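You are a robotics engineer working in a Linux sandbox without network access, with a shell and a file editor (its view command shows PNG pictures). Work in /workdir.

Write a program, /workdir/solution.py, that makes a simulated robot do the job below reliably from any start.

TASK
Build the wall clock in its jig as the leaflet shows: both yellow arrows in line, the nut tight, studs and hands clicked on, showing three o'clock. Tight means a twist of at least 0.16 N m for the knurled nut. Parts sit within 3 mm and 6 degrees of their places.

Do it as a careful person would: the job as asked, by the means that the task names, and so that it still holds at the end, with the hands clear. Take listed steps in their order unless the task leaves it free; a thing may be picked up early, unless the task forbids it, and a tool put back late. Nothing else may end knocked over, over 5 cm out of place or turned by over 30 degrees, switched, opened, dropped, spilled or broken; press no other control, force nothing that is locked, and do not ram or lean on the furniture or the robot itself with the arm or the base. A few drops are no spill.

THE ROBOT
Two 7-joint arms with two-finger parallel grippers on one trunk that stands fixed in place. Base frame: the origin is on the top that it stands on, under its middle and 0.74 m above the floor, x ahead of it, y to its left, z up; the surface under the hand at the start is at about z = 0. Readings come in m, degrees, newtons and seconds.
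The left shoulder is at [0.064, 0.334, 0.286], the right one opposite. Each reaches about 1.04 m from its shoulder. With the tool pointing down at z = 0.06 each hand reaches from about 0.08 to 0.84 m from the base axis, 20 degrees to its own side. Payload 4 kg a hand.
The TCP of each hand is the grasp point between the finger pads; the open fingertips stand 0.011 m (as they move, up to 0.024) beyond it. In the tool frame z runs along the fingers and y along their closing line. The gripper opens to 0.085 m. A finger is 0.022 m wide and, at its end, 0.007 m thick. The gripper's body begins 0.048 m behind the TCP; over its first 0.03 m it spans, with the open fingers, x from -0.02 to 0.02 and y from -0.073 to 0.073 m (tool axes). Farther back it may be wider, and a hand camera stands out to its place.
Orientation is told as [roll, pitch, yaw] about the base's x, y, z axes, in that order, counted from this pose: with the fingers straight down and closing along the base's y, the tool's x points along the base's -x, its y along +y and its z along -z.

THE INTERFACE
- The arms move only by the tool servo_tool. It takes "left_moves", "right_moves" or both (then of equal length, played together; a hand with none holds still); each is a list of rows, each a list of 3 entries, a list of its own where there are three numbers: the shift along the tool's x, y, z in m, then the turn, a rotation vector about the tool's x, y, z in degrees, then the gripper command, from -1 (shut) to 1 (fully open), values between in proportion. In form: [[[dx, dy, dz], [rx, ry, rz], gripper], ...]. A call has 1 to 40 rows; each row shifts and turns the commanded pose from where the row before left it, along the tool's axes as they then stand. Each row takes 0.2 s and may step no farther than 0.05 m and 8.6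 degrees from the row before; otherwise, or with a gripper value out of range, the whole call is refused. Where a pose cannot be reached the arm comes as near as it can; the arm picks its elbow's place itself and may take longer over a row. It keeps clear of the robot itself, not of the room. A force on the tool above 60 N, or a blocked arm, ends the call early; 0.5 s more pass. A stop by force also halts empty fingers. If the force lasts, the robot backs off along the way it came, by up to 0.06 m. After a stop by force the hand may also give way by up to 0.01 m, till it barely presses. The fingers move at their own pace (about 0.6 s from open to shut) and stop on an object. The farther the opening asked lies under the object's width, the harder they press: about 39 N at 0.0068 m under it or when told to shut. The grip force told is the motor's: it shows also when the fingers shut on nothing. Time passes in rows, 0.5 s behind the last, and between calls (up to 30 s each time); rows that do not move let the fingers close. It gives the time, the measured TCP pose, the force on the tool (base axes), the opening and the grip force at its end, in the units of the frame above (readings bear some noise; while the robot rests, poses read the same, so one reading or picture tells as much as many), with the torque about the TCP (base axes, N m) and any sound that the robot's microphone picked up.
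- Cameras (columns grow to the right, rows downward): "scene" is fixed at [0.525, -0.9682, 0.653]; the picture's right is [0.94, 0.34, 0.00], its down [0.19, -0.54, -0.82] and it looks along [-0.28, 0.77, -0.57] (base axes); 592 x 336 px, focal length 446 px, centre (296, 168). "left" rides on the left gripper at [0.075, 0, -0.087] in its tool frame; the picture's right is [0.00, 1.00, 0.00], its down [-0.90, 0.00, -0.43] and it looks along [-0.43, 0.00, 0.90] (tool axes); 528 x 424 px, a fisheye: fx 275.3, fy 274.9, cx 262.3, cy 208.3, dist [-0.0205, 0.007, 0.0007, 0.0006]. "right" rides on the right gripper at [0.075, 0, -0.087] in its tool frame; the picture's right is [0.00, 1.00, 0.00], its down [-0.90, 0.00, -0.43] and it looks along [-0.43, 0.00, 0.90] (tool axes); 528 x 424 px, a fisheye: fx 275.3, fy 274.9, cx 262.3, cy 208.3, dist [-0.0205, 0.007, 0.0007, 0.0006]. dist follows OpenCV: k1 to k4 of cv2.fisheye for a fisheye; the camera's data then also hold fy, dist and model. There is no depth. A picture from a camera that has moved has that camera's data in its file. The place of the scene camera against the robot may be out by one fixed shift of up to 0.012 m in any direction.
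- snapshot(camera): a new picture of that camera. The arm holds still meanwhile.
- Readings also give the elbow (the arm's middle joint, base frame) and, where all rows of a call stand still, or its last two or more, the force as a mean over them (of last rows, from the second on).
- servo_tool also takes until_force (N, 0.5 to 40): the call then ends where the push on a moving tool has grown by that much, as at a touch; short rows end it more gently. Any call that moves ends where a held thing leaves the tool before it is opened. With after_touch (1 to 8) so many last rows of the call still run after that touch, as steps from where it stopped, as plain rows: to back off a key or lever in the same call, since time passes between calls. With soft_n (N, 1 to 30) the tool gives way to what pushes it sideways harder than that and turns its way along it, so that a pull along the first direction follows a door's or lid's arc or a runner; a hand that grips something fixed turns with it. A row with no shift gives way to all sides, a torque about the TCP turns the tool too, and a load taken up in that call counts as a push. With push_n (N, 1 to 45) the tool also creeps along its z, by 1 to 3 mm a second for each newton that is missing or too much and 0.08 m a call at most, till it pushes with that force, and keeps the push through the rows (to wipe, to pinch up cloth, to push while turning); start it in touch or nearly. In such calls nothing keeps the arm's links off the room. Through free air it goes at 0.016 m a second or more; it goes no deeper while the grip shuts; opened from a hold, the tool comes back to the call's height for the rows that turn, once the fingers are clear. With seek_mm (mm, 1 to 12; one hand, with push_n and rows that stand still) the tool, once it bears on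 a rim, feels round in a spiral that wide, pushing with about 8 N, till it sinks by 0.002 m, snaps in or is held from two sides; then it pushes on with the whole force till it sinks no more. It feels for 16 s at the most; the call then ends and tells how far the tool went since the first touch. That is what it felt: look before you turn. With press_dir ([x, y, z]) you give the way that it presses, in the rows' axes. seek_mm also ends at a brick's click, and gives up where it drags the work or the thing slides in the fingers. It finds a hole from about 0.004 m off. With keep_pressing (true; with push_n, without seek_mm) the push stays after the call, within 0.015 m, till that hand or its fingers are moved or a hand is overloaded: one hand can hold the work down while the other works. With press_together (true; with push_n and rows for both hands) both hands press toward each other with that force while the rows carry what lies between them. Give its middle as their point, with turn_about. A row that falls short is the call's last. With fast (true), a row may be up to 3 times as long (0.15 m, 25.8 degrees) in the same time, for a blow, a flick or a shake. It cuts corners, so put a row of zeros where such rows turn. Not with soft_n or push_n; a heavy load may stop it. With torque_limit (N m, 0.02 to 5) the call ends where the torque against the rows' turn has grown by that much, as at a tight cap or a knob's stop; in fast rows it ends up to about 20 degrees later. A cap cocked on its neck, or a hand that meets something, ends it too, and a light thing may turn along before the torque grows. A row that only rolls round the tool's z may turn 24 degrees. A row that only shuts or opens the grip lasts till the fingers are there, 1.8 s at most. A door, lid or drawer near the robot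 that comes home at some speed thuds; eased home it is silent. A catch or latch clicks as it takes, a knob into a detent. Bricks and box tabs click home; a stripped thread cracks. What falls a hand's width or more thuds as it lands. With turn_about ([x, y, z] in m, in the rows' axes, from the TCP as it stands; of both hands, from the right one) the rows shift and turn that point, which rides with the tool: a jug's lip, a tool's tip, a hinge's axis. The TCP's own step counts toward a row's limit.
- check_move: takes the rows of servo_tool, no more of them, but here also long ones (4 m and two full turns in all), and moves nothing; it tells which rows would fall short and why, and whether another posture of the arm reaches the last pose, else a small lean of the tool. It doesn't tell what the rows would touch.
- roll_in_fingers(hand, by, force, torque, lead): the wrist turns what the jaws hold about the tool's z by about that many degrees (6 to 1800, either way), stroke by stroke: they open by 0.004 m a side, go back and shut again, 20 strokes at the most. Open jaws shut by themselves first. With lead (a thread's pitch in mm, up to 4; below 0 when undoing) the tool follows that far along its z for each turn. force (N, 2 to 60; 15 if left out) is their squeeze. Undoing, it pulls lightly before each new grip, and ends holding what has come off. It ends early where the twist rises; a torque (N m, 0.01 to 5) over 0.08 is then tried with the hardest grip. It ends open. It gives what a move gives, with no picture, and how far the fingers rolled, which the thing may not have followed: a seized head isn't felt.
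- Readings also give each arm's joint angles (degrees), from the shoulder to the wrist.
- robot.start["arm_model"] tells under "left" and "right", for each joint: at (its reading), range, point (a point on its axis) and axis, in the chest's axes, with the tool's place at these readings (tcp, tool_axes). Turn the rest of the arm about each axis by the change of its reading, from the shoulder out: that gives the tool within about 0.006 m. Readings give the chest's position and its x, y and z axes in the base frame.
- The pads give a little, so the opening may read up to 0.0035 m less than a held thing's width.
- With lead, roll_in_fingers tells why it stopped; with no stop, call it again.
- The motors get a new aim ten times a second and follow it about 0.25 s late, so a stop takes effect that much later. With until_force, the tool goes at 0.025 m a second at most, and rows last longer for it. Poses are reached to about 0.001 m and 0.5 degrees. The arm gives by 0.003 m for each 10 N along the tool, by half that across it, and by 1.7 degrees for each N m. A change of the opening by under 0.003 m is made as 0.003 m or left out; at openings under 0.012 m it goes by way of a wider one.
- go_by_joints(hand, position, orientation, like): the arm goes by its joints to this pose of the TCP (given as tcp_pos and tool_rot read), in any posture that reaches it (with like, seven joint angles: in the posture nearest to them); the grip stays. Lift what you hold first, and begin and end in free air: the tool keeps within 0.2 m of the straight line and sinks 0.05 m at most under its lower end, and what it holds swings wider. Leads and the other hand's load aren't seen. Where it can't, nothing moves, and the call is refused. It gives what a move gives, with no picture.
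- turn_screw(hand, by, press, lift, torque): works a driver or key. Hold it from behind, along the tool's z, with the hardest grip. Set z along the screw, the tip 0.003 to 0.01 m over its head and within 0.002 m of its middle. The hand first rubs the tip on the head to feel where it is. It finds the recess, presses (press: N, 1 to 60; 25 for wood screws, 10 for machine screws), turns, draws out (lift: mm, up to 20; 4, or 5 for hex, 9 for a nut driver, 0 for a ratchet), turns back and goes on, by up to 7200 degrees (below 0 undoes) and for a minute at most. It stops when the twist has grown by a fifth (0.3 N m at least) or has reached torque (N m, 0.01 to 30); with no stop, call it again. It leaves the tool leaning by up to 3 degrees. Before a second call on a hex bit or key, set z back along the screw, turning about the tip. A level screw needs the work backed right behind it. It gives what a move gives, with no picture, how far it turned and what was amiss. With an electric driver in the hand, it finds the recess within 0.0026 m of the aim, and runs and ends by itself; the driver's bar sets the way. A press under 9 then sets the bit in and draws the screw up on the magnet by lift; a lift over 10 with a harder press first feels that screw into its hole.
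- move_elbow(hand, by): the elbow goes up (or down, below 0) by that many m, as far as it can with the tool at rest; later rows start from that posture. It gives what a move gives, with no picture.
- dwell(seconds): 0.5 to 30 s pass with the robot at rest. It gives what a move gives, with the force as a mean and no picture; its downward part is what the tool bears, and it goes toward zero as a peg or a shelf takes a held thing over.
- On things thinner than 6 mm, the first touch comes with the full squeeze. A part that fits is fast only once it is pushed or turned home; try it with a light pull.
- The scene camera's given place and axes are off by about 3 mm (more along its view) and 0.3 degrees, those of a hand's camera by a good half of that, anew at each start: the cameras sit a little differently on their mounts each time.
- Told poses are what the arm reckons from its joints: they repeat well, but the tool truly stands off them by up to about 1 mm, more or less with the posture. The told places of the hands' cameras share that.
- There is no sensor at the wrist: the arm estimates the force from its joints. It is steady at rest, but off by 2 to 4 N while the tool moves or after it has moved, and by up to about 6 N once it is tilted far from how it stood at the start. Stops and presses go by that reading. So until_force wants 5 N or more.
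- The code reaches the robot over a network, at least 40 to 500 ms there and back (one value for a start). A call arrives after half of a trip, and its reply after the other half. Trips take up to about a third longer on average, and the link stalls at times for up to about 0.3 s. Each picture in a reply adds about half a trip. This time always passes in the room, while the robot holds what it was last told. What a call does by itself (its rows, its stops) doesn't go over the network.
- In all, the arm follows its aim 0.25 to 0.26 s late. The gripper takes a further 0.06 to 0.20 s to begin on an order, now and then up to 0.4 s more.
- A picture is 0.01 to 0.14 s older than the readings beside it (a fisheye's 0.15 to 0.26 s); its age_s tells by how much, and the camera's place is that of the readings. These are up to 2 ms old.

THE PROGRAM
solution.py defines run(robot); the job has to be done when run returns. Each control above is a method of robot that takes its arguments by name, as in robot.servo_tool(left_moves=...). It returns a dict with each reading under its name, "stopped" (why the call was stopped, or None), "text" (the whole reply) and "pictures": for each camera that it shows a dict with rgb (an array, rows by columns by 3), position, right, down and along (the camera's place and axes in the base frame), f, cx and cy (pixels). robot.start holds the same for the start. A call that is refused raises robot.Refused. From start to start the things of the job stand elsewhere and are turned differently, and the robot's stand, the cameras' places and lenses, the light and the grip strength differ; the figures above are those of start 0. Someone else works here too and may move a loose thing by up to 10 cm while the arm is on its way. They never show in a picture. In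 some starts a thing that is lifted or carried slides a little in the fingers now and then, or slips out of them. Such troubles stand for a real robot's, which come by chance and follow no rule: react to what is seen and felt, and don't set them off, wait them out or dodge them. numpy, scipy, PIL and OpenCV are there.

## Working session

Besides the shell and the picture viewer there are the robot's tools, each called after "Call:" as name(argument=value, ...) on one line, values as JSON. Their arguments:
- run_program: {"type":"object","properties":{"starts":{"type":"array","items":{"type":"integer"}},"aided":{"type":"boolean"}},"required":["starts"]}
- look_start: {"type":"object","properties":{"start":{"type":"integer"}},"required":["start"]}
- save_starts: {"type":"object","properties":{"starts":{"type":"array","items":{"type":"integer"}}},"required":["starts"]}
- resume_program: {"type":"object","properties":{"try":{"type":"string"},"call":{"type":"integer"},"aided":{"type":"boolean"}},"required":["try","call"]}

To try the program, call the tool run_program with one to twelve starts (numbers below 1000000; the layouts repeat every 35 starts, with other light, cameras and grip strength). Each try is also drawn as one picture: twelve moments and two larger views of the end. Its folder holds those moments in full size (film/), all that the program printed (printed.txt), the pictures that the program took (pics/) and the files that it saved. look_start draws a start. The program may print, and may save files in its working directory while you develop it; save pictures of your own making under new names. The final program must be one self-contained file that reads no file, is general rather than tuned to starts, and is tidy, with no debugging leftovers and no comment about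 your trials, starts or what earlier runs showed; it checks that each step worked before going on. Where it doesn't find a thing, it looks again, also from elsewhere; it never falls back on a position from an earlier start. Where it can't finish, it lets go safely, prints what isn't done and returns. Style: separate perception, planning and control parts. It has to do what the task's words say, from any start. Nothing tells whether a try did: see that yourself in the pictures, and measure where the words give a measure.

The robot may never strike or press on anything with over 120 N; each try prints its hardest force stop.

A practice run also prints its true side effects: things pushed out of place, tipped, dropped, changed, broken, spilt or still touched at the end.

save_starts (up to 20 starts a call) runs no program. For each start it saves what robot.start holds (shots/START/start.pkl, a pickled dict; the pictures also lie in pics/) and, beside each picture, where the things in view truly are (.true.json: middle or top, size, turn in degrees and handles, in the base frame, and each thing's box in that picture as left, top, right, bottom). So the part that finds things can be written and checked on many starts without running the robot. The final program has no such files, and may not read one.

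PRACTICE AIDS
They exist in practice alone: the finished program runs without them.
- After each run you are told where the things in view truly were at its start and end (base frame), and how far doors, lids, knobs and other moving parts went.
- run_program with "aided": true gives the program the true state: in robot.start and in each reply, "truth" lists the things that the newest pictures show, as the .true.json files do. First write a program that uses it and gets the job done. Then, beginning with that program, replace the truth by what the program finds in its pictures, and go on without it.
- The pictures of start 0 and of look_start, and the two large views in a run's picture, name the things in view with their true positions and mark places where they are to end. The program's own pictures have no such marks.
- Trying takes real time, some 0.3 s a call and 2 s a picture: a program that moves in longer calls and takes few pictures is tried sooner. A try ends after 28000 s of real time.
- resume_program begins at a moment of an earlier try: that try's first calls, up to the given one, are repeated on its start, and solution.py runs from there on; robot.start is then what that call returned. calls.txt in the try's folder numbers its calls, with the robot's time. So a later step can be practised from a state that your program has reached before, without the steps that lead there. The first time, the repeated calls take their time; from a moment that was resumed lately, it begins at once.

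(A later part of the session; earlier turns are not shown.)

```bash
cd /workdir && cat src/65_grasps*
```

```text
# ======================================================================================
# Planning: grasps and places
# ======================================================================================

STAND_OFF = 0.045
LIFT = 0.05
SHOVE = 0.018
PAD_CLEARANCE = 0.8 * MM
MAX_LEAN, MAX_INCLINE = 63.0, 46.0
TOPPLING = 55
JIG_SHADOW = 0.12


class Grip:
    """A way to hold a part: closing lines, the width along them, and a patch for the pads to cover (mm).

    Play is how much narrower the part may get by turning as the pads close.
    """

    def __init__(self, lines, width, patch, least_cover, squeeze=99.0, cost=0.0, play=0.0):
        self.lines, self.width, self.patch = lines, width * MM, np.array(patch) * MM
        self.least_cover, self.clench, self.cost = least_cover, max(0.0, width - squeeze) * MM, cost
        self.centre, self.play = self.patch.mean(0), play * MM


def along_axis(low, high):
    return np.linspace(low * Z, high * Z, 19)


def across_axis(radius, height):
    return [np.r_[spot, height] for share in (0.5, 1.0) for spot in circle(radius * share, sides=10)]


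def skew_grips(shape):
    """Grips at a slant to a stud's axis, which are good only for fetching it out of a nook."""
    head, _, height = shape.high / MM
    for angle in (15, 30, 45, 60, 75, 105, 120, 135, 150, 165):
        line = turn(X, angle) @ Y
        extent = shape.vertices() @ line / MM
        shift = line * ((extent.min() + extent.max()) / 2 - line[2] * height / 2)
        yield Grip([line, -line], np.ptp(extent), across_axis(1.5, height / 2) + shift, 0.95,
                   cost=4.0 - 2 * abs(angle - 90) / 90, play=np.ptp(extent) - min(2 * head, END_GRIP.width / MM) + 0.1)


def blade_grip(width):
    """A grip on the edges of a clock hand's blade, which is good only for fetching it out of a nook."""
    return Grip([Y, -Y], width, along_axis(-3, 1.5) + 21 * X, 0.6, cost=2.0, play=3.0)


AROUND = [direction(angle) for angle in range(0, 360, 15)]
END_GRIP = Grip([Z, -Z], 15.5, across_axis(2.2, 1.25), 0.95, cost=1.0)
HUB_GRIPS = [Grip([direction(angle) for angle in (90, 270, 75, 105, 255, 285)], 14.0, along_axis(1, 7), 0.55),
             Grip([Z, -Z], 7.0, across_axis(6, 3.5), 0.3, cost=0.5)]
GRIPS = {MOVEMENT_KIND: [Grip(AROUND[::6], 55.6, along_axis(8, 16), 0.75, squeeze=18)],
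         RUBBER_KIND: [Grip(AROUND, 26.0, along_axis(-3, 2), 0.15, squeeze=3)],
         STEEL_KIND: [Grip(AROUND, 22.8, along_axis(-3.6, 1.6), 0.1, squeeze=3)],
         NUT_KIND: [Grip(AROUND, 23.2, along_axis(1.5, 7), 0.6, squeeze=3)],
         GOLD_KIND: [Grip(AROUND, 17.6, along_axis(0, 9), 0.4), END_GRIP, *skew_grips(GOLD_STUD)],
         WHITE_KIND: [Grip(AROUND, 11.8, along_axis(0, 9), 0.4), END_GRIP, *skew_grips(WHITE_STUD)],
         HOUR_KIND: [*HUB_GRIPS, blade_grip(11.0)], MINUTE_KIND: [*HUB_GRIPS, blade_grip(7.5)]}


class Grasp:
    """The tool's pose in a part's frame, and the room (m) that each open pad leaves."""

    def __init__(self, grip, tool, spare):
        self.grip, self.tool, self.spare = grip, tool, spare
        self.opening = grip.width + 2 * spare
        self.probes = hand_probes(self.opening, 0.8 if spare > 1.9 * MM else 0.0, round((spare + grip.play / 2) / MM, 1))

    @property
    def slant(self):
        return angle_between(-self.tool.axis, Z)

    def pad_corners(self):
        """The corners of the open fingertips, in the part's frame."""
        return self.tool.apply([[x * PAD_HALF_WIDTH, side * (self.opening / 2 + y), fingertip(self.grip.width)]
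                                for x in (-1, 1) for side in (-1, 1) for y in (0.0, 7.2 * MM)])


def backed(tool, distance):
    return tool.shifted(-tool.axis * distance)


def tidy_pose(kind, pose):
    """The same pose of a round part with its y axis level, and of a washer with its upper face as z."""
    if kind in WASHER_KINDS and pose.tilt > 90:
        pose = kind.turned_over(pose)
    return Pose(pose.p, turn(Z, heading(pose.axis)) @ turn(Y, pose.tilt)) if kind.spins else pose


class Load:
    """A part in a hand, with its pose in the tool frame."""

    def __init__(self, kind, grasp, pose):
        """The pads have centred the part and squared it to their closing line."""
        self.kind, self.grasp = kind, grasp
        centre = pose.apply(grasp.grip.centre)
        self.place(pose.turned(shortest_turn(pose.R @ grasp.tool.R[:, 1], Y), centre).shifted(-centre[1] * Y))

    def place(self, pose):
        self.pose, self.grasp = pose, Grasp(self.grasp.grip, pose.inverse(), self.grasp.spare)


class Seat:
    """A part's place in the clock: on the jig for the movement, else on the movement or the disc.

    In mm from the seat: the pads stay above floor, and below catch a part can no longer miss its way.
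    The tool slants by no more than slant.
    """

    tilt = 0
    LIMITS = {MOVEMENT_KIND: (8.5, 2.5, 15), DISC_KIND: (0.0, 0.0, 0), RUBBER_KIND: (-7.0, 16.0, 60),
              STEEL_KIND: (-7.0, 6.0, 60), NUT_KIND: (1.0, 9.0, 3), GOLD_KIND: (2.0, 4.0, 15),
              WHITE_KIND: (2.0, 4.0, 15), HOUR_KIND: (1.0, 4.0, 15), MINUTE_KIND: (1.0, 4.0, 15)}

    def __init__(self, scene, kind, offset, yaw=0.0, name=None):
        self.scene, self.kind, self.name = scene, kind, name or kind.name
        self.offset = Pose.level(np.array(offset) * MM, yaw)
        floor, catch, self.slant = self.LIMITS[kind]
        self.floor, self.catch = floor * MM, catch * MM
        self.on_shaft = kind is not MOVEMENT_KIND and kind not in STUD_KINDS
        self.clicks = kind in STUD_KINDS + HAND_KINDS

    @property
    def pose(self):
        if self.kind is MOVEMENT_KIND:
            return self.scene.jig @ self.offset
        pose = Pose(Z * DISC_LEVEL * MM, self.scene.jig.R) if self.kind is DISC_KIND else self.scene.base.pose @ self.offset
        return Pose([*self.scene.shaft.p[:2], pose.p[2]], pose.R) if self.on_shaft else pose

    @property
    def clearance(self):
        """How high over the seat the held part begins to feel its way down."""
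        if self.on_shaft:
            return (SHAFT_TOP + 3) * MM - self.pose.p[2]
        return 0.012 if self.kind is MOVEMENT_KIND else 0.009

    @property
    def hover(self):
        """How high over the seat the held part is looked at."""
        return self.clearance + 0.012 if self.on_shaft else 0.035

    def lean(self, axes):
        """How far the tool leans here if it holds the part with these axes; None if it can't."""
        slant = angle_between(-axes[:, 2], Z)
        return slant if slant <= self.slant else None

    def suits(self, grasp):
        """Whether a part can still be put in that has shifted in the fingers."""
        return grasp.slant < self.slant + 6 and grasp.pad_corners()[:, 2].min() > self.floor - 2.5 * MM

    def bears(self, part):
        """Whether a loose part stands on the seat, or over it, so that it only has to be driven home."""
        return (self.kind is not MOVEMENT_KIND and apart(part.pose.p, self.pose.p) < 3.5 * MM
                and self.kind.turn_between(part.pose, self.pose) < (15 if self.kind.spins else 5))

    def drop(self, grasp):
        """How far above the seat the part is let go, so that the pads stay clear."""
        return max(0.0, PAD_CLEARANCE - grasp.pad_corners()[:, 2].min())

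    def tools(self, grasp):
        spins = range(0, 360, 20) if self.kind.spins else [0]
        return [[(self.pose @ Pose.level(np.zeros(3), spin) @ grasp.tool).raised(self.drop(grasp)) for spin in spins]]


def leaflet_steps(scene):
    """The seats in the order in which the leaflet fills them."""
    hours = sorted(HOUR_SPOTS, key=lambda hour: (hour % 3 > 0, hour % 12))
    studs = [Seat(scene, WHITE_KIND if hour % 3 else GOLD_KIND, HOUR_SPOTS[hour] + Z * DISC_THICKNESS,
                  name=f"stud at {hour}") for hour in hours]
    return [Seat(scene, MOVEMENT_KIND, Z * POCKET_FLOOR), Seat(scene, RUBBER_KIND, Z * MOVEMENT_HEIGHT),
            Seat(scene, DISC_KIND, Z * 0), Seat(scene, STEEL_KIND, Z * DISC_THICKNESS), Seat(scene, NUT_KIND, Z * 15.3),
            *studs, Seat(scene, HOUR_KIND, Z * 24.4, yaw=-90.0), Seat(scene, MINUTE_KIND, Z * 32.2)]


class Rest:
    """Free spots where a part may be left with a given tilt; with None, as it lies now.

    They are on the table, but for the steel washer, which is too thin to be taken off a flat top.
    """

    hover = 0.035

    def __init__(self, scene, part, tilt):
        self.scene, self.part, self.tilt = scene, part, tilt
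        self.now_up = part.pose.R[2]
        self.floor = part.kind.shape.low[2] if tilt == 0 else -1.0

    def spots(self):
        scene, here = self.scene, self.part.middle * [1.0, 1.0, 0.0]
        if self.part.kind is STEEL_KIND:
            return [spot for shape, pose in scene.fixtures if shape is TRAY for spot in pose.apply(RAIL_SPOTS)]
        standing = [pose.apply(shape.vertices()) for shape, pose in scene.fixtures + TRUNK]
        standing += [part.middle[None] for part in scene.loose if part.pose.p[2] < 0.02]
        standing += [scene.leaflet.apply([[0.0, side * 0.15, 0.0] for side in (-1, 1)])]
        table = cv2.convexHull(np.vstack(standing)[:, :2].astype(np.float32))
        ticks = np.arange(-0.45, 0.45, 0.02)
        spots = np.stack(np.meshgrid(ticks, ticks, [0.0]), -1).reshape(-1, 3) + scene.jig.p
        spots = spots[[cv2.pointPolygonTest(table, tuple(spot[:2]), False) > 0 for spot in spots]]
        stays = self.tilt is not None and self.part.pose.tilt - self.tilt > 20 and self.part.middle[2] < 0.02
        spots = np.vstack([here, spots]) if stays else spots[apart(spots, here) > 0.04]
        room = np.min([shape.distance(pose.local(spots + Z * height)) for height in (0.005, 0.055)
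                       for shape, pose in scene.bodies(but=self.part)[1:]], 0) - self.part.kind.radius
        free = (room > 0.008) & (apart(spots, scene.jig.p) > JIG_SHADOW + 0.03) & (spots[:, 0] > 0.1)
        cost = apart(spots, here) + 0.5 * apart(spots, scene.jig.p) + 15 * np.maximum(0.0, 0.03 - room)
        cost += 0.06 * sum(apart(spots, spot) < 0.04 for spot in scene.last_stops[-6:]) * (self.tilt is None)
        chosen = []
        for spot in spots[free][np.argsort(cost[free])]:
            if len(chosen) < 8 and all(apart(spot, other) > 0.06 for other in chosen):
                chosen.append(spot)
        return chosen

    def _up(self, axes):
        """The direction in the part's frame that is to point up."""
        if self.tilt is None:
            return self.now_up
        return turn(np.cross(Z, -axes[:, 2]) + 1e-9 * X, self.tilt) @ Z

    def lean(self, axes):
        up = self._up(axes)
        lean = angle_between(up, -axes[:, 2])
        return lean if lean <= MAX_LEAN and abs(angle_between(up, axes[:, 1]) - 90) <= MAX_INCLINE else None

    def tools(self, grasp):
        kind, up = self.part.kind, self._up(grasp.tool.R)
        lowest = min((kind.shape.vertices() @ up).min(), (grasp.pad_corners() @ up).min() - 1.5 * MM)
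        pose = Pose(np.zeros(3), shortest_turn(up, Z))
        pose = pose.shifted(-pose.apply(kind.middle) * [1.0, 1.0, 0.0] - Z * lowest)
        return [[Pose.level(spot, spin) @ pose @ grasp.tool for spin in range(0, 360, 20)] for spot in self.spots]


def ways_to_rest(scene, part):
    """How a part can be brought nearer to standing free and upright, the best way first."""
    tilts = [0, 90] if part.kind in STUD_KINDS else [0, TOPPLING, 90]
    return [Rest(scene, part, tilt) for tilt in [*(t for t in tilts if t == 0 or t < part.pose.tilt - 20), None]]


class Transfer(typing.NamedTuple):
    """Which arm takes a part with which grasp, from which posture, by what way out, and to what goal."""
    part: Part
    grasp: Grasp
    way_out: np.ndarray
    goal: typing.Union[Seat, Rest]
    arm: "Arm"
    posture: np.ndarray
    cost: float


class Stroke(typing.NamedTuple):
    """Where the tool is set, how it then moves, its opening, and how far (m) it presses down meanwhile."""
    start: Pose
    way: np.ndarray
    opening: float = 0.0
    press: float = 0.0


class GraspPlanner:
    """Chooses how a part is taken, so that it can be put where it is to go."""

    SIDES, DEPTHS = np.meshgrid(np.arange(-12, 12.1, 0.5) * MM, np.arange(-3, 8.1, 0.25) * MM)
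    USUAL_LEANS, FURTHER_LEANS = (0, 12, 31, 45, 58), (6, 18, 24, 35, 40, 51, 62)

    def __init__(self, crew):
        self.crew, self.scene = crew, crew.scene
        self.failed = []

    def _stigma(self, tool):
        """What it costs to try much the same grasp as one that failed."""
        return 1.5 * sum(tool.gap(other)[0] < 0.012 and tool.gap(other)[1] < 25 for other in self.failed)

    @staticmethod
    def _tool_axes(pose, line, leans):
        """The ways (in the part's frame) in which the tool may stand with its pads closing along a line."""
        up = pose.R[2]
        if abs(angle_between(up, line) - 90) > MAX_INCLINE:
            return []
        down = unit(line * (line @ up) - up)
        approaches = [turn(line, signed) @ down for lean in leans for signed in sorted({lean, -lean}, reverse=True)]
        if abs(line[2]) < 0.01 and pose.tilt < 55 and 0 in leans:
            approaches = [-Z, *(approach for approach in approaches if angle_between(approach, -Z) > 6)]
        return [np.array([np.cross(line, approach), line, approach]).T for approach in approaches]

    def _place_pads(self, pose, grip, axes, floor, spare):
        """Tool poses that cover enough of a patch with the fingertips above both floors, each with its cost.

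        The first covers it best; the others keep the pads as far to either side, or as high, as will do.
        """
        sides, depths = self.SIDES.ravel(), self.DEPTHS.ravel()
        patch = (grip.patch - grip.centre) @ axes
        beside = np.abs(patch[:, :1] - sides) < PAD_HALF_WIDTH - 2 * MM
        cover, sure_cover = ((beside & (patch[:, 2:] < depths - slack)).mean(0) for slack in (0.0, 1.2 * MM))
        tips = grip.centre + np.outer(sides, axes[:, 0]) + np.outer(depths, axes[:, 2])
        half_span = grip.width / 2 + spare + 7.2 * MM
        ground = self.scene.ground(pose.apply(grip.centre + np.outer([-1, 1], axes[:, 1]) * (half_span - 6 * MM))).max()

        def lowest(up):
            return tips @ up - abs(axes[:, 0] @ up) * PAD_HALF_WIDTH - abs(axes[:, 1] @ up) * half_span

        free = (lowest(Z) >= floor - 1e-6) & (lowest(pose.R[2]) + pose.p[2] >= ground + PAD_CLEARANCE - 1e-6)
        chosen = {}
        for toll, merit, good in ((0.0, cover - 3 * depths, free & (cover >= grip.least_cover)),
                                  (0.6, -20 * depths, free & (sure_cover >= grip.least_cover))):
            for aside in np.array([0.0, 7.5, -7.5, 4.0, -4.0]) * MM if good.any() else ():
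                best = np.argmax(np.where(good, merit - (40 if aside or toll else 4) * np.abs(sides - aside), -9.0))
                if all(abs(sides[best] - sides[other]) > 2.5 * MM or depths[other] - depths[best] > 1.2 * MM
                       for other in chosen):
                    chosen[best] = 2 * (1 - cover[best]) + toll + bool(chosen)
        return [(cost, Pose(tips[best] - axes[:, 2] * fingertip(grip.width), axes)) for best, cost in chosen.items()]

    def _grasps(self, part, goal, spare, leans=USUAL_LEANS):
        """Grasps that suit a part and its goal, each with how awkward it is."""
        up = part.pose.R[2]
        for grip in (grip for grip in GRIPS[part.kind] if not grip.play or goal.tilt is None):
            for axes in (axes for line in grip.lines for axes in self._tool_axes(part.pose, line, leans)):
                lean = goal.lean(axes)
                if lean is None:
                    continue
                sight = angle_between(axes @ MOUNT.axis, -up)
                angles = np.array([angle_between(axes[:, 2], -up) / 55, lean / (25 if isinstance(goal, Seat) else 55),
                                   (angle_between(axes[:, 1], up) - 90) / 20, max(0.0, sight - 45) / 30])
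                for cost, tool in self._place_pads(part.pose, grip, axes, goal.floor, spare):
                    yield grip.cost + angles @ angles + cost, Grasp(grip, tool, spare)

    @staticmethod
    def _way_out(mover, part, grasp):
        """The shift that takes a gripped part away: straight up, or back along the tool from under something."""
        tool, points = part.pose @ grasp.tool, part.pose.apply(part.kind.shape.vertices())
        overhangs = TRUNK + [body for body in mover.bodies if body[0] is DISC]
        for way, obstacles in ((Z, overhangs), (-tool.axis, mover.bodies[1:])):
            if all(mover.hand_fits(tool.shifted(shift), 0.0, grasp.probes) and not touches(points + shift, obstacles, -MM)
                   for shift in np.outer([0.02, 0.035, LIFT], way)):
                return way * LIFT
        return None

    def approach(self, mover, part, grasp):
        """The posture from which a grasp can be made and the part taken away without touching anything; or None."""
        tool = part.pose @ grasp.tool
        if not all(mover.hand_fits(backed(tool, back * MM), 0.0, grasp.probes) for back in (0, 1.5, 8, 18, 30, 45)):
            return None
        way_out = self._way_out(mover, part, grasp)
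        return None if way_out is None else mover.posture_for(backed(tool, STAND_OFF), [tool, tool.shifted(way_out)])

    def can_go_on(self, part):
        """Whether a hand could take a part as it lies and bring it nearer to its seat."""
        part.pose = tidy_pose(part.kind, part.pose)
        goal = Seat(self.scene, part.kind, Z * 0) if part.pose.tilt < 20 else ways_to_rest(self.scene, part)[-2]
        movers = [self.crew.planner(arm) for arm in self.crew.arms()]
        approaches = ((mover, grasp, self.approach(mover, part, grasp))
                      for _, grasp in self._grasps(part, goal, 6 * MM) for mover in movers)
        return any(isinstance(goal, Seat) or any(self.landings(mover, goal, grasp, posture))
                   for mover, grasp, posture in approaches if posture is not None)

    @staticmethod
    def landings(mover, goal, grasp, joints, useful=lambda tool: True):
        """Ways from a posture to a goal, easy ones first: the cost, the posture above it and the tool's pose."""
        start = mover.chain.forward(joints)[0]
        for rank, tools in enumerate(goal.tools(grasp)):
            options = []
            for tool in sorted(tools, key=lambda tool: start.gap(tool)[1]):
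                above = tool.raised(goal.hover)
                if len(options) < 3 and all(mover.hand_fits(pose, 0.0, grasp.probes)
                                            for pose in (tool, backed(tool, 0.02).raised(0.015), above)):
                    posture = mover.posture_for(above, [tool])
                    if posture is not None and useful(tool):
                        options.append((mover.chain.effort(joints, posture) + 0.05 * rank, posture, tool))
            yield from sorted(options, key=lambda option: option[0])

    def _best(self, part, goal, arms, leans):
        options = [(cost + toll + self._stigma(part.pose @ grasp.tool), grasp)
                   for spare, toll in ((6 * MM, 0.0), (3.5 * MM, 0.6), (2 * MM, 1.6), (1.5 * MM, 4.0))
                   for cost, grasp in self._grasps(part, goal, spare, leans)]
        best = None
        for arm in arms:
            mover, tried = self.crew.planner(arm, but=part), collections.Counter()
            for cost, grasp in sorted(options, key=lambda o: o[0] + arm.pose.gap(part.pose @ o[1].tool)[1] / 600):
                axes = grasp.tool.R.round(2).tobytes()
                if len(tried) == 12 or tried[axes] == 2 or (best and cost + self.crew.toll(arm) + 0.15 > best.cost):
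                    continue
                posture = self.approach(mover, part, grasp)
                if posture is None:
                    continue
                tried[axes] += 1
                landing = next(self.landings(mover, goal, grasp, posture), None)
                cost += self.crew.effort(arm, posture) + (landing[0] if landing else np.inf)
                if cost < (best.cost if best else np.inf):
                    best = Transfer(part, grasp, self._way_out(mover, part, grasp), goal, arm, posture, cost)
        return best

    def transfer(self, errands, arms=None):
        """The easiest transfer for the first errand (a part and a goal) that allows one; None if none does."""
        for leans, (part, goal) in itertools.product((self.USUAL_LEANS, self.FURTHER_LEANS), errands):
            part.pose = tidy_pose(part.kind, part.pose)
            transfer = self._best(part, goal, arms or self.crew.arms(), leans)
            if transfer is not None:
                return transfer
        return None

    def _slides(self, part, target):
        """The level directions in which a part can slide, those that lead to more room first."""
        points = part.pose.apply(part.kind.shape.points) + Z * 1.5 * MM
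        others = self.scene.bodies(but=part)[1:]

        def inside(probes):
            return np.min([shape.distance(pose.local(probes)) for shape, pose in others], 0) < -0.7 * MM

        points = points[~inside(points)]
        free = [way for way in AROUND if not any(inside(points + way * SHOVE * share).any() for share in (0.25, 0.6, 1))]
        around = target + np.vstack([np.array(AROUND) * far + Z * up for far in (0.012, 0.024) for up in (0.003, 0.02)])
        return sorted(free, key=lambda way: inside(around + way * SHOVE).sum())

    @staticmethod
    def _pushes(part, target, way):
        """Strokes that push a part along a way: with shut fingers, then with one finger of an open hand."""
        for (opening, finger), lean, depth, aside, spin in itertools.product(
                ((0.0, 0.0), (0.05, 0.0286), (0.05, -0.0286)), (0, 20, -20, 40, -40), (4, 1.5, -1), (0, 6, -6),
                (0, 90, 180, 270)):
            axes, probes = tool_down(heading(way) + spin, lean), hand_probes(opening, 1.0)
            tool = Pose(target + np.cross(Z, way) * aside * MM + axes @ [0.0, finger, -fingertip(opening)], axes)
            tool = tool.raised(target[2] - depth * MM - tool.apply(probes)[:, 2].min())
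            while touches(tool.apply(probes), [part.body], 1.5 * MM):
                tool = tool.shifted(-way * 2 * MM)
            pushing = tool.shifted(way * 5 * MM).apply(probes)
            if touches(pushing[pushing[:, 2] < target[2] + 2.5 * MM], [part.body]):
                yield Stroke(tool, way * (SHOVE + 3 * MM), opening)

    def _rolls(self, part, target, way):
        """Strokes with which shut fingertips, set on a lying stud, roll it along a way at half their pace."""
        if part.kind not in STUD_KINDS or abs(part.pose.tilt - 90) > 25 or abs(way @ part.pose.axis) > 0.65:
            return
        top = target + Z * (part.kind.shape.high[0] + fingertip(0.0))
        spins = [heading(way) + spin for spin in (0, 180)] + [self.scene.jig.yaw + spin for spin in (0, 90, 180, 270)]
        crest = top + np.outer([-3, 0, 3], part.pose.axis) * MM
        for behind, aside, spin in itertools.product((7, 4, 1, -2, -4), (0, 3, -3, 6, -6, 9, -9), spins):
            tool = Pose(top + (np.cross(Z, way) * aside - way * behind) * MM, tool_down(spin))
            under = [(np.abs(tool.local(crest - way * step * MM)[:, :2]) < [10 * MM, 6.5 * MM]).all(1).any()
                     for step in range(20)]
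            if all(under[:4]):
                yield Stroke(tool, way * 2 * (np.cumprod(under).sum() - 1) * MM, press=1 * MM)

    def stroke(self, part):
        """A way to move a part into more room without holding it: the arm, its posture and the stroke; or None."""
        target = part.pose.apply(GRIPS[part.kind][0].centre)
        movers = [(arm, self.crew.planner(arm, but=part)) for arm in self.crew.arms()]
        for way, strokes in itertools.product(self._slides(part, target), (self._pushes, self._rolls)):
            for stroke in strokes(part, target, way):
                path = [stroke.start.raised(STAND_OFF), stroke.start, stroke.start.shifted(stroke.way)]
                probes = hand_probes(stroke.opening, 0.8)
                if self._stigma(stroke.start) or not movers[0][1].hand_passes(path[1:], 0.0, probes):
                    continue
                for arm, mover in movers:
                    posture = mover.posture_for(path[0], path[1:]) if mover.hand_passes(path, 0.0, probes) else None
                    if posture is not None:
                        return arm, posture, stroke
        return None


class Straddle:
    """Two half open hands that straddle the disc's rim from opposite sides; the leader's camera rides inward."""

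    OPENING = 0.06
    TOUCH = np.sqrt((DISC_RADIUS * MM) ** 2 - (OPENING / 2) ** 2) + PAD_HALF_WIDTH
    WIDE, BESIDE, TIGHT, HIGH = 0.03, 0.008, -0.007, 0.06
    CARRY = 0.105

    def __init__(self, leader, follower, side):
        self.arms, self.side = (leader, follower), side
        self.postures, self.cost = None, 0.0

    def tools(self, disc, gap):
        """Both tools' poses at a gap from the rim."""
        axes, height = tool_down(self.side + 180), Z * (1 * MM + fingertip(self.OPENING))
        return [disc @ Pose(sense * direction(self.side) * (self.TOUCH + gap) + height, axes) for sense in (1, -1)]

    def check(self, crew, disc, target):
        """Whether both arms can take the disc and carry it to the target; notes their first postures."""
        def at(pose, height):
            return pose.raised(height - pose.p[2])

        stops = [(disc.pose.raised(self.HIGH), self.WIDE), (disc.pose, self.BESIDE), (at(disc.pose, self.CARRY), 0.0),
                 (at(target, self.CARRY), 0.0), (target.raised(-0.002), self.TIGHT), (target, self.BESIDE)]
        paths = list(zip(*(self.tools(pose, gap) for pose, gap in stops)))
        movers = [Mover(arm.chain, crew.scene.bodies(but=disc), hand_probes(self.OPENING, 1.5)) for arm in self.arms]
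        if not all(mover.hand_fits(tool) for mover, path in zip(movers, paths) for tool in path):
            return False
        self.postures = [mover.posture_for(path[0], path[1:]) for mover, path in zip(movers, paths)]
        if any(posture is None for posture in self.postures):
            return False
        ends = [arm.chain.follow(posture, path[1:])[-1] for arm, posture, path in zip(self.arms, self.postures, paths)]
        self.cost = sum(arm.chain.strain(joints) for pair in (self.postures, ends) for arm, joints in zip(self.arms, pair))
        return not any(touches(self.arms[0].chain.limbs(first)[1], self.arms[1].chain.bodies(second)[:3], 0.075)
                       for first, second in (self.postures, ends))


def plan_straddle(crew, disc, target):
    """The easiest way to carry the disc to its target, turning it as far toward the target's yaw as can be."""
    swing = wrap(target.yaw - disc.pose.yaw)
    for most in (90, 60, 30, 0):
        goal = Pose.level(target.p, disc.pose.yaw + np.clip(swing, -most, most))
        options = [Straddle(*arms, side) for arms in (crew.arms(), crew.arms()[::-1]) for side in range(0, 360, 10)]
        options = [option for option in options if option.check(crew, disc, goal)]
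        if options:
            return min(options, key=lambda option: option.cost), goal
    return None, None
```

```bash
cd /workdir && cat src/50_scene* src/40_finding*
```

```text
# ======================================================================================
# Perception: what is known of the scene
# ======================================================================================

SURE, LENIENCE = 0.08, 0.75


class Part:
    """A part with its pose. Trust is how well pictures bore it out; it sinks as tries on it fail."""

    def __init__(self, kind, pose, trust=1.0, measured=True):
        self.kind, self.pose, self.trust, self.measured = kind, pose, trust, measured

    @property
    def body(self):
        return self.kind.shape, self.pose

    @property
    def middle(self):
        return self.pose.apply(self.kind.middle)

    def covers(self, point, eye):
        """Whether the part lies on the line of sight through a point."""
        beyond = point + unit(point - eye) * 0.03
        return self.kind.shape.hides(self.pose.local(eye), self.pose.local([beyond]), 2.2 * MM)[0]


class Scene:
    """The fixtures, the parts that lie about, and the parts that are built in."""

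    def __init__(self):
        self.jig = self.leaflet = None
        self.room = [(TABLE, Pose()), (UNSEEN, Pose()), *TRUNK]
        self.fixtures = []
        self.loose = []
        self.built = []
        self.last_stops, self.failures, self.false_alarms = [], [], []

    def furnish(self, jig, leaflet):
        self.jig, self.leaflet = jig, leaflet
        self.room = [(TABLE, Pose()), (LEAFLET_STAND, leaflet), (BACK_WALL, Pose(leaflet.p, jig.R)),
                     (SIDE_WALL, jig), *TRUNK]
        self.fixtures = [(JIG, jig)]

    def lying(self, kind):
        """The loose parts of a kind, the most trusted first."""
        return sorted((part for part in self.loose if part.kind is kind), key=lambda part: -part.trust)

    def wanted(self, kind):
        """How many parts of a kind are still to be built in."""
        return kind.count - sum(part.kind is kind for part in self.built)

    def missing(self, kind):
        """How many of the wanted parts of a kind haven't been found for sure."""
        return max(0, self.wanted(kind) - sum(part.trust > kind.least_score + SURE for part in self.lying(kind)))

    def failures_at(self, part):
        """How often a part has been tried in vain where it lies."""
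        return sum(apart(part.middle, place) < 4 * MM for place in self.failures)

    def supports(self):
        """What small parts may lie on or be hidden by."""
        return self.fixtures + [part.body for part in self.built + self.lying(DISC_KIND)]

    def screens(self):
        """What stands high enough to hide parts from above."""
        return self.room[1:] + [body for body in self.supports() if body[0] not in (TRAY, RACK)]

    def bodies(self, but=None):
        return self.room + self.fixtures + [part.body for part in self.built + self.loose if part is not but]

    def ground(self, points):
        """The height of what lies under each point."""
        tops = [(shape.top_under(pose.local(points)), pose.p[2]) for shape, pose in self.supports()]
        return np.max([np.where(top > 0, top + level, 0.0) for top, level in tops], 0)

    def over_hole(self, point):
        """Whether a point lies over one of the disc's holes, whose rings look much like white studs."""
        holes = np.array(list(HOUR_SPOTS.values())) * MM
        return any(apart(pose.apply(holes), point).min() < 8 * MM for shape, pose in self.supports() if shape is DISC)

    def settled(self, kind, pose):
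        """A measured pose, lowered or raised onto what the part nearly rests on."""
        feet = pose.apply(kind.feet)
        gap = (feet[:, 2] - self.ground(feet)).min()
        return pose.raised(-gap) if abs(gap) < 2.6 * MM else pose

    @property
    def base(self):
        """What the next parts are built onto: the movement, and later the disc."""
        return [part for part in self.built if part.kind in (MOVEMENT_KIND, DISC_KIND)][-1]

    @property
    def shaft(self):
        return self.built[0].pose

    def refit_clock(self, view, screens=()):
        """Follows the clock, which has some play in its jig, in a picture; tells whether that showed it."""
        def refit(shape, part, guesses, play, twist):
            hiding = [*screens, *(other.body for other in self.built
                                  if other is not part and not (shape is STUD_RING and other.kind in STUD_KINDS))]
            return max((fit_outline(shape, guess, [view], (play, play, 0.1), (0.05, 0.05, twist), screens=hiding,
                                    reaches=(reach, 0.6 * reach, 3, 2, 1.5, 1.5)) for guess, reach in guesses),
                       key=lambda fit: fit.score)

        def follow(part, fit, parts):
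            motion = Pose.level([*fit.pose.p[:2], part.pose.p[2]], fit.pose.yaw) @ part.pose.inverse()
            for each in parts:
                each.pose = motion @ each.pose

        movement, base = self.built[0], self.base
        if base is not movement:
            disc = refit(DISC, base, [(base.pose, 4), (base.pose, 12)], 3, 3)
            if disc.score < 0.35:
                return False
            follow(base, disc, self.built)
            studs = None if self.wanted(WHITE_KIND) else refit(STUD_RING, base, [(base.pose, 4), (base.pose, 8)], 0.5, 3)
            if studs and studs.score > 0.35 and studs.length > 80:
                follow(base, studs, self.built)
        guesses = [(movement.pose.shifted(offset), 4) for offset in [0 * X, *(2 * MM * COMPASS[::2])]]
        shaft = refit(SHAFT, movement, guesses, 2, 0.05)
        seen = shaft.score > 0.42 and shaft.length > 15 and apart(shaft.pose.p, base.pose.p) < (
            4 * MM if base is movement else 2 * MM)
        if seen:
            follow(movement, shaft, [part for part in self.built if part.kind not in (DISC_KIND, *STUD_KINDS)])
        return seen or base is not movement

    def confirm(self, part, view):
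        """Brings a loose part's pose up to date from one picture; tells whether it may still be there."""
        look, kind = CloseLook([view], self.supports()), part.kind
        points = part.pose.apply(kind.shape.points)
        if view.shows(points + unit(view.camera.p - points) * 4 * MM, self.supports()).mean() < 0.55:
            return True
        fit = max((look.judge(kind, fit_outline(
            kind.shape, part.pose, [view], (2, 2, 0.1), (0.1, 0.1, 8), reaches=(reach, 3, 2, 1.5, 1.5),
            screens=self.supports(), tint=finish.tint).pose, finish)
            for reach in (3, 7) for finish in (kind.finish, Finish(None, kind.finish.hue))), key=lambda fit: fit.score)
        part.measured = fit.score > 0.65 * kind.least_score
        if part.measured:
            part.pose = fit.pose
            return True
        self.false_alarms.append(part.middle)
        return any(apart(part.middle, place) < 4 * MM for place in self.false_alarms[:-1])

    def find_on_seat(self, kind, seat, views):
        """The best fit for a part that sits on its seat or stands straight above it."""
        look = CloseLook(views, self.supports())
        play = 2.5 if kind is MOVEMENT_KIND else 0.4
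        return max((look.judge(kind, fit_outline(
            kind.shape, seat.raised(height * MM), views, (play, play, 1), (0.3, 0.3, 4), screens=self.supports(),
            reaches=(2 + 2 * play, 3, 2, 1.5, 1.5), tint=kind.finish.tint).pose)
            for height in range(0, 3 if kind is MOVEMENT_KIND else 24, 2)), key=lambda fit: fit.score)

    def find_hand(self, kind, seat, views):
        """The best fit for a hand on its seat, whichever way it points."""
        look = CloseLook(views, [body for body in self.supports() if body[0] is not kind.shape])
        guesses = [seat @ Pose.level(Z * 0, yaw) for yaw in range(-42, 43, 3)]
        return max((look.judge(kind, fit_outline(kind.shape, guess, views, (0.7, 0.7, 0.3), (0.3, 0.3, 4),
                                                 screens=look.supports, tint=kind.finish.tint).pose)
                    for guess in guesses), key=lambda fit: fit.score)

    def take_stock(self, views, place, radius, hints=(), lenient=False):
        """Brings the list of loose parts round a place into line with close pictures of it.

        Hints are parts that may lie there, roughly as given. Less proof will do where a part lay before, or if lenient.
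        """
        look, eye = CloseLook(views, self.supports()), views[0].camera.p
        plans = [Plan(view, place, radius + 0.045, self.room[1:]) for view in views]

        def within(point, slack=0.0):
            return apart(point, place) < radius + slack and all(
                view.shows(point[None] + unit(view.camera.p - point) * 0.016, self.screens())[0] for view in views)

        def rivals(kind):
            """The parts whose place in the pictures a part of this kind can't share."""
            built = [part for part in self.built if part.kind in STUD_KINDS + HAND_KINDS
                     or (part.kind.two_sided and kind in STUD_KINDS)]
            return built + [part for part in self.loose if part.kind is not DISC_KIND]

        def fits_for(kind, others):
            """Fits for the parts of a kind that were known or hinted at, and for those that show from above."""
            fits = [look.judge(kind, look.refine(kind, part.pose)) for part in stale if part.kind is kind]
            leads = [(match.score, match.pose, plan.view) for plan in plans
                     for match in plan.matches(kind.shape, kind.middle, usual_rests(kind), kind.finish, kind.count + 2)
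                     if match.score > 0.3 and within(match.pose.apply(kind.middle), 0.008)]
            leads += [(0.0, part.pose, views[0]) for part in hints if part.kind is kind]
            for score, pose, view in sorted(leads, key=lambda lead: -lead[0]):
                if not any(part.covers(pose.apply(kind.middle), view.camera.p) for part in others) and (
                        score == 0.0 or look.glimpse(kind, pose, view) > 0.5 * kind.least_score):
                    fits.append(look.recognise(kind, pose, view.camera.p))
                    others = others + [Part(kind, fits[-1].pose)] * (fits[-1].score > kind.least_score + SURE)
            return fits

        def believed(kind, fit):
            """The part that a fit stands for; None if it isn't borne out well enough."""
            part = Part(kind, fit.pose, fit.score * look.likelihood(kind, fit.pose) ** 0.2)
            earlier = [other for other in known if other.kind is kind and apart(other.middle, part.middle) < 0.02]
            if kind.two_sided and earlier and earlier[0].pose.axis @ part.pose.axis < 0:
                part.pose = kind.turned_over(part.pose)
            part.pose, part.trust = self.settled(kind, part.pose), part.trust * 0.85 ** self.failures_at(part)
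            bar = kind.least_score + 0.2 * self.over_hole(part.pose.p)
            return part if part.trust > bar * (LENIENCE if earlier or lenient else 1.0) else None

        known, stale = self.loose, [part for part in self.loose if part.kind is not DISC_KIND and within(part.middle)]
        self.loose = [part for part in known if part not in stale]
        found = []
        for kind in filter(self.missing, SMALL_KINDS):
            plain = [part for _, part in found if part.trust > 0.55 and part.kind.radius > 1.3 * kind.radius]
            parts = [(look.merit(kind, fit), believed(kind, fit)) for fit in fits_for(kind, rivals(kind) + plain)]
            found += [(merit, part) for merit, part in parts if part]
        for _, part in sorted(found, key=lambda entry: -entry[0]):
            if not any(part.covers(other.middle, eye) or other.covers(part.middle, eye) for other in rivals(part.kind)):
                self.loose.append(part)


def find_hole(view, seat, screens):
    """The middle of the hole at a stud's seat, as far as a picture shows it better than the whole disc does."""
    fit = fit_outline(HOLE_RING, seat, [view], (1, 1, 0.05), (0.01,) * 3, reaches=(3, 2, 1.5, 1.5), screens=screens)
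    return fit.pose.p if fit.score > 0.33 and fit.length > 35 and apart(fit.pose.p, seat.p) < 1.6 * MM else seat.p


def measure_load(view, load):
    """A held part's pose in the tool frame, as it shows between the fingers; it may have slid down in them."""
    look, kind = CloseLook([view], []), load.kind
    swing = (6, 4, 3) if kind in WASHER_KINDS else (0.4, 2.5, 3)

    def option(slide, spin, reach, tint):
        guess = (view.tool @ load.pose @ Pose.level(Z * 0, spin)).raised(-slide * MM)
        pose = fit_outline(kind.shape, guess, [view], (2, 0.4, 0.3 + 0.1 * slide), swing, view.tool.R,
                           (reach, 3, 2, 1.5, 1.5), tint=tint).pose
        fit = Fit(view.tool.inverse() @ pose, look.judge(kind, pose, Finish(tint)).score)
        return fit.score * np.exp(-(apart(pose.p, guess.p) / (6 * MM)) ** 2) * (0.85 if slide or spin else 1.0), fit

    slides = () if kind in WASHER_KINDS else np.arange(2, min(10, kind.shape.high[2] / MM - 1), 2)
    spins = (-12, -8, -4, 4, 8, 12) if kind in HAND_KINDS else ()
    starts = [(0, 0, 3), (0, 0, 7), *((slide, 0, 3) for slide in slides), *((0, spin, 3) for spin in spins)]
    return max((option(*start, tint) for start in starts for tint in {None, kind.finish.tint}),
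               key=lambda entry: entry[0])[1]


class Survey:
    """Pictures from high up of the table round a place, and the spots in them that may hold a part."""

    SHARP = 1.75 * MM

    def __init__(self, scene, centre, radius, spin=0.0):
        self.scene, self.centre, self.radius, self.spin = scene, centre, radius, spin
        self.views, self.aims, self.checked = [], [], collections.defaultdict(list)
        self._matches = {}

    def next_aim(self):
        """Where to point the camera next; None once all has been seen."""
        ticks = np.arange(-self.radius, self.radius, 0.03)
        cells = np.stack(np.meshgrid(self.centre[0] + ticks, self.centre[1] + ticks, [0.012]), -1).reshape(-1, 3)
        cells = cells[(apart(cells, self.centre) < self.radius) & (cells[:, 0] > -0.05)]
        for shape, pose in self.scene.room[1:] + self.scene.supports():
            for height in (0.006, 0.045):
                cells = cells[shape.distance(pose.local(cells + Z * height)) > 4 * MM]
        for aim in self.aims:
            cells = cells[apart(cells, aim) > 0.07]
        for view in self.views:
            near = np.linalg.norm(cells - view.camera.p, axis=1) < self.SHARP * view.focal[0]
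            cells = cells[~(view.shows(cells, self.scene.screens()) & near)]
        if not len(cells):
            return None
        worth = np.exp(-(apart(cells, self.centre) / (0.6 * self.radius)) ** 2)
        gain = np.exp(-(apart(cells[:, None], cells) / 0.13) ** 2) @ worth
        self.aims.append(cells[gain.argmax()] * [1.0, 1.0, 0.0])
        return self.aims[-1]

    def _redraw(self, view):
        plans = [Plan(view, view.at_height(view.centre - [0, 60], 0.012), 0.33, self.scene.screens())]
< truncated lines 275-322 >
...+ 0.04 ** 2) / 1.22
    if finish.hue:
        field *= cv2.dilate(cv2.blur(finish.hue(colour).astype(np.float32), (2, 2)), np.ones((5, 5), np.uint8))
    return cv2.GaussianBlur(np.dstack([field.real, field.imag]).astype(np.float32), (0, 0), blur)


def edge_template(inward, finish):
    """What the edge field holds on an outline with these inward normals."""
    angles = np.arctan2(inward[:, 1], inward[:, 0]) * (1 if finish.tint else 2)
    return np.c_[np.cos(angles), np.sin(angles)]


def colour_gap(first, second):
    """How different two colours look; a change of hue counts for more than one of shade."""
    shade = (first - second).mean(-1)
    return np.hypot(shade, 3.0 * np.linalg.norm(first - second - shade[..., None], axis=-1))


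def correlate(field, offsets, template, low, high):
    """For the cells from low to high: how well an edge field bears out an outline at these offsets from them."""
    cells = np.round(offsets).astype(int)
    first, last = cells.min(0), cells.max(0)
    kernel = np.zeros((*(last - first + 1)[::-1], 2), np.float32)
    np.add.at(kernel, tuple((cells - first).T[::-1]), template / len(cells))
    shift = np.c_[np.eye(2), -(low + first)]
    window = cv2.warpAffine(field, shift, tuple(map(int, high - low + last - first + 1)), flags=cv2.INTER_NEAREST)
    return cv2.matchTemplate(window, kernel, cv2.TM_CCORR)


class Plan:
    """A picture redrawn as if seen from straight above a level plane."""

    def __init__(self, view, centre, span, screens=()):
        self.view = view
        self.cell = float(np.clip(view.pixel_size(centre) * 1.1, 1 * MM, 2 * MM))
        ticks = np.arange(-span, span, self.cell)
        self.corner = centre - [span, span, 0.0]
        coarse = np.stack(np.meshgrid(centre[0] + ticks[::4], centre[1] + ticks[::4], centre[2:]), -1)[:, :, 0]
        shown = view.shows(coarse.reshape(-1, 3), screens).reshape(coarse.shape[:2]).astype(np.uint8)
        shown = cv2.resize(shown, (len(ticks), len(ticks)), interpolation=cv2.INTER_NEAREST)
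        self.shown = cv2.erode(shown, np.ones((5, 5), np.uint8))
        pixels = cv2.warpAffine(view.project(coarse).astype(np.float32), 4 * np.eye(2, 3), self.shown.shape,
                                borderMode=cv2.BORDER_REPLICATE)
        self.colour = np.log(view.sample(pixels) + 0.05)

    def matches(self, shape, middle, rotations, finish=PLAIN, count=1):
        """The best places for a shape's outline from above, with the shape's given point on the plane."""
        field = edge_field(self.colour, finish, 0.8) * self.shown[..., None]
        best, which = np.full(self.shown.shape, -1.0, np.float32), np.zeros(self.shown.shape, np.uint8)
        for number, rotation in enumerate(rotations):
            points, tangents = shape.outline(Pose(-rotation @ middle, rotation), Z * 50.0)
            keep = (np.abs(tangents[:, 2]) < 0.9) & (np.abs(points[:, 2]) < 0.012)
            score = correlate(field, points[keep, :2] / self.cell, edge_template(np.cross(Z, tangents[keep]), finish),
                              np.zeros(2), np.array(best.shape[::-1]) - 1)
            which[score > best] = number
            best = np.maximum(best, score)
        peaks = np.argwhere((best == cv2.dilate(best, np.ones((9, 9), np.uint8))) & (best > 0.1))
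        peaks = sorted(map(tuple, peaks), key=lambda cell: -best[cell])[:count]
        return [Fit(Pose(self.corner + self.cell * np.r_[cell[::-1], 0.0] - rotations[which[cell]] @ middle,
                         rotations[which[cell]]), float(best[cell])) for cell in peaks]


def find_fixture(view, shape, level, screens):
    """The best place for a jig, tray or rack in a picture from high up; level is the height of its top."""
    plan = Plan(view, view.at_height(view.centre - [0, 40], level), 0.42, screens)
    fits = [fit_outline(shape, match.pose, [view], (5, 5, 0.1), (0.1, 0.1, 4), screens=screens)
            for match in plan.matches(shape, Z * level, yaws(5), count=4)]
    return max((fit for fit in fits if view.shows(fit.pose.apply(shape.points), screens).mean() > 0.8),
               key=lambda fit: fit.score, default=Fit(Pose(), 0.0))


def find_leaflet(view, jig):
    """The best place for the white sheet that leans back behind the jig."""
    guesses = [jig @ Pose([ahead, aside, 0.0], turn(Y, LEAFLET_LEAN))
               for ahead in np.arange(0.14, 0.32, 0.02) for aside in np.arange(-0.18, 0.19, 0.03)]
    fits = [fit_outline(LEAFLET, guess, [view], (15, 20, 0.1), (0.1, 0.1, 3), jig.R, (10, 6, 3, 2), tint=whiteness)
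            for guess in guesses]
    return max(fits, key=lambda fit: fit.score * fit.length)


def measure_disc(views, rough, screens=()):
    """The disc near a rough pose, turned to its yellow arrow; the score is nil if no arrow shows."""
    depth = 6 if len(views) > 1 else 0.1
    pose = fit_outline(DISC, rough, views, (8, 8, depth), (0.1, 0.1, 0.1), reaches=(10, 6, 3), screens=screens).pose
    angles = np.arange(0.0, 360.0, 2.0)
    ring = pose.apply([(ARROW_RING * direction(angle) + DISC_THICKNESS * Z) * MM for angle in angles])
    yellow = np.zeros(len(angles))
    for view in views:
        colour = np.log(view.sample(view.project(ring)) + 0.05)
        tinge = colour[:, :2].min(1) - colour[:, 2]
        yellow = np.maximum(yellow, (tinge - max(0.0, np.median(tinge))) * view.shows(ring, screens))
    yellow = sum(np.roll(yellow, step) for step in range(-2, 3)) / 5
    if yellow.max() < 0.22:
        return Fit(pose, 0.0)
    pose = pose @ Pose.level(np.zeros(3), angles[yellow.argmax()])
    return fit_outline(DISC, pose, views, (3, 3, depth), (0.1, 0.1, 3), screens=screens)


def find_disc(view, screens):
    """The best place for the disc, on its pedestal or on the table, in a picture from high up."""
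    top = Z * DISC_THICKNESS * MM
    plans = [Plan(view, view.at_height(view.centre - [0, 40], level + top[2]), 0.42, screens)
             for level in (PEDESTAL.high[2], 0.0)]
    fits = [measure_disc([view], match.pose, screens)
            for plan in plans for match in plan.matches(DISC, top, [np.eye(3)], count=2)]
    return max(fits, key=lambda fit: fit.score, default=Fit(Pose(), 0.0))


def yaws(step, rotation=np.eye(3)):
    return [turn(Z, yaw) @ rotation for yaw in np.arange(0.0, 360.0, step)]


def usual_rests(kind):
    """The ways in which a part most often lies."""
    if kind.two_sided:
        return [np.eye(3), *(yaws(36, turn(Y, 55))[:5] if kind is STEEL_KIND else [])]
    if kind.spins:
        return [np.eye(3), *yaws(30, turn(Y, 90)), *(yaws(45, turn(Y, 45)) if kind is GOLD_KIND else [])]
    return yaws(6) + ([] if kind is MOVEMENT_KIND else yaws(6, turn(X, 90)))


def all_rests(kind, seen):
    """The ways in which a part may lie whose outline from above looks as with the given rotation."""
    if kind.spins:
        tilts = np.arange(0, 91 if kind.two_sided else 181, 15)
        return [rotation for tilt in tilts
                for rotation in yaws(360.0 / max(1, round(20 * np.sin(np.radians(tilt)))), turn(Y, tilt))]
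    if kind is MOVEMENT_KIND:
        return [turn(Z, yaw) @ seen for yaw in (-4, 0, 4, 86, 90, 94, 176, 180, 184, 266, 270, 274)]
    return [turn(Z, heading(seen[:, 0]) + back + yaw) @ turn(Y, pitch) @ turn(X, roll)
            for back in (0, 180) for yaw in (-8, -4, 0, 4, 8) for pitch in (-40, -25, -12, 0, 12, 25, 40)
            for roll in (0, 45, -45, 90, -90, 180)]


def steady_variants(kind, pose):
    """The steady poses of a round part whose thickest portion lies where it does in a given pose."""
    centre = Z * kind.shape.high[2] / 2
    rotations = [turn(Z, heading(pose.axis) + back) @ turn(Y, tilt) for tilt, back in ((0, 0), (90, 0), (90, 180), (180, 0))]
    return [Pose(pose.apply(centre) - rotation @ centre, rotation) for rotation in rotations]


class CloseLook:
    """Pictures of one place from close by, in which parts are recognised and measured."""

    def __init__(self, views, supports):
        self.views, self.supports = views, supports
        self.field = functools.lru_cache(maxsize=None)(
            lambda view, finish, blur: edge_field(np.log(view.rgb + 0.05), finish, blur))
        self.hue = functools.lru_cache(maxsize=None)(
            lambda view, finish: finish.hue(np.log(view.rgb + 0.05)).astype(np.float32))

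    @staticmethod
    def _outline(view, kind, pose):
        """Points on a part's outline, their pixels, and the inward normals there."""
        points, tangents = kind.shape.outline(pose, view.camera.p)
        pixels = view.project(points)
        return points, pixels, unit(view.project(points + tangents * 1e-5) - pixels)[:, ::-1] * [1.0, -1.0]

    def judge(self, kind, pose, finish=None):
        """How well the pictures bear out a part at a pose (up to 1), and the length of its outline in sight."""
        finish = finish or kind.finish
        findings, total = [], 0
        for view in self.views:
            points, pixels, inward = self._outline(view, kind, pose)
            shown = view.shows(points + unit(view.camera.p - points) * 2 * MM, self.supports)
            total, pixels, inward = total + len(points), pixels[shown], inward[shown]
            if not shown.any():
                return Fit(pose, 0.0)
            inside, outside = pixels + 1.7 * inward, pixels - 2.2 * inward
            agreement = (view.sample(pixels, self.field(view, finish, 0.6)) * edge_template(inward, finish)).sum(1)
            contrast = colour_gap(*(np.log(view.sample(side) + 0.05) for side in (inside, outside)))
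            hue = view.sample(inside, self.hue(view, finish)) if finish.hue else np.ones(len(inside))
            findings.append(np.c_[agreement, ramp(contrast, 0.0, 0.3), hue, inward])
        findings = np.vstack(findings)
        facing = np.maximum(0.0, findings[:, 3:] @ COMPASS[:, :2].T) ** 2
        agreement, _, hue = findings[:, :3].mean(0)
        least_agreement, least_contrast = np.sort(findings[:, :2].T @ facing / (facing.sum(0) + 1.0))[:, :3].mean(1)
        score = ((agreement + least_agreement) / 2 * ramp(least_contrast, 0.3, 0.78) * ramp(hue, 0.2, 0.6)
                 * ramp(len(findings) / total, 0.3, 0.55))
        return Fit(pose, max(0.0, float(score)), len(findings) * kind.shape.spacing / len(self.views))

    def _candidates(self, kind, spot, eye, rotations):
        """Rough poses, the best first, for a part whose middle lies near the line of sight to a spot."""
        sight = shortest_turn(Z, eye - spot)
        across = np.arange(-1.0, 1.01, 0.125) * max(0.008, 0.3 * kind.radius)
        places = spot + np.stack(np.meshgrid(across, across, np.arange(-16, 17) * MM), -1).reshape(-1, 3) @ sight.T
        scores = np.zeros((len(rotations), len(places)), np.float32)
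        for view in self.views:
            field, centre = self.field(view, kind.finish, 1.0), view.project(spot)
            cells = np.round(np.clip(view.project(places), centre - 60, centre + 60)).astype(int)
            low, high = cells.min(0), cells.max(0)
            for row, rotation in zip(scores, rotations):
                _, pixels, inward = self._outline(view, kind, Pose(spot - rotation @ kind.middle, rotation))
                match = correlate(field, pixels - centre, edge_template(inward, kind.finish), low, high)
                row += match[tuple((cells - low).T[::-1])] * len(pixels) ** 0.4
        return [Pose(places[scores[i].argmax()] - rotations[i] @ kind.middle, rotations[i])
                for i in np.argsort(-scores.max(1))]

    def refine(self, kind, pose, finish=None):
        tip = 0.1 if kind.is_steady(pose.R) else 8.0
        return fit_outline(kind.shape, pose, self.views, (2, 2, 3), (tip, tip, 12), reaches=(3, 2.5, 2, 1.5, 1.5),
                           screens=self.supports, tint=(finish or kind.finish).tint).pose

    def glimpse(self, kind, pose, view):
        """How well one picture alone bears out a part near a rough pose."""
        single = copy.copy(self)
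        single.views = [view]
        return single.judge(kind, single.refine(kind, pose)).score

    def likelihood(self, kind, pose):
        """From 0 to 1; low for a part that would hover, sink into something, topple or stand on its head."""
        feet = pose.apply(kind.feet)
        for shape, place in self.supports:
            feet = feet[~shape.in_hole(place.local(feet))]
        if not len(feet):
            return 0.0
        gaps = np.min([feet[:, 2]] + [shape.distance(place.local(feet)) for shape, place in self.supports], 0)
        touching = gaps < max(gaps.min(), 0.0) + 1.5 * MM
        overhang = ((feet[touching] - pose.apply(kind.shape.points.mean(0))) @ COMPASS.T).min(0).max()
        propped = np.ptp((feet[:, 2] - gaps)[touching]) > 2.5 * MM
        rests = max(np.exp(-(gaps.min() / (3 * MM)) ** 2), 0.45 if gaps.min() > 0 else 0.1) * (gaps.min() > -4.5 * MM)
        steady = 1.0 if kind.is_steady(pose.R) else 0.88 if propped else 0.55 if pose.tilt > 25 else 0.25
        upside_down = pose.tilt > 125 and not kind.two_sided and kind is not GOLD_KIND
        return rests * steady * (1.0 - 0.4 * ramp(overhang, 1 * MM, 3 * MM)) * (0.8 if upside_down else 1.0)

    def merit(self, kind, fit):
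        """How much of the pictures a fit explains, and how likely it is."""
        return fit.score ** 3 * fit.length * self.likelihood(kind, fit.pose)

    def recognise(self, kind, rough, eye):
        """The pose of a part that best explains the pictures near a rough one, which was seen from the eye."""
        poses = self._candidates(kind, rough.apply(kind.middle), eye, all_rests(kind, rough.R))
        if self.judge(kind, self.refine(kind, poses[0])).score < 0.4 * kind.least_score:
            return Fit(rough, 0.0)
        groups = collections.defaultdict(list)
        for pose in poses:
            steady = kind.is_steady(pose.R)
            group = groups[round(pose.tilt / 45) if steady else None]
            if len(group) < (2 if steady else 4) and all(kind.turn_between(pose, other) > 25 for other in group):
                group.append(pose)
        merit = functools.partial(self.merit, kind)
        best = max((self.judge(kind, self.refine(kind, pose)) for group in groups.values() for pose in group), key=merit)
        variants = steady_variants(kind, best.pose) if kind.spins else []
        best = max([best, *(self.judge(kind, self.refine(kind, pose)) for pose in variants)], key=merit)
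        return self._right_way_up(kind, best) if kind is WHITE_KIND and abs(best.pose.axis[2]) > 0.99 else best

    def _right_way_up(self, kind, fit):
        """Settles whether a stud stands on its pin or on its head, whose side may look darker than the table."""
        options = [self.judge(kind, self.refine(kind, pose, finish), finish)
                   for pose in (fit.pose, kind.turned_over(fit.pose))
                   for finish in (kind.finish, Finish(None, kind.finish.hue))]
        return Fit(max(options, key=functools.partial(self.merit, kind)).pose, fit.score, fit.length)
```

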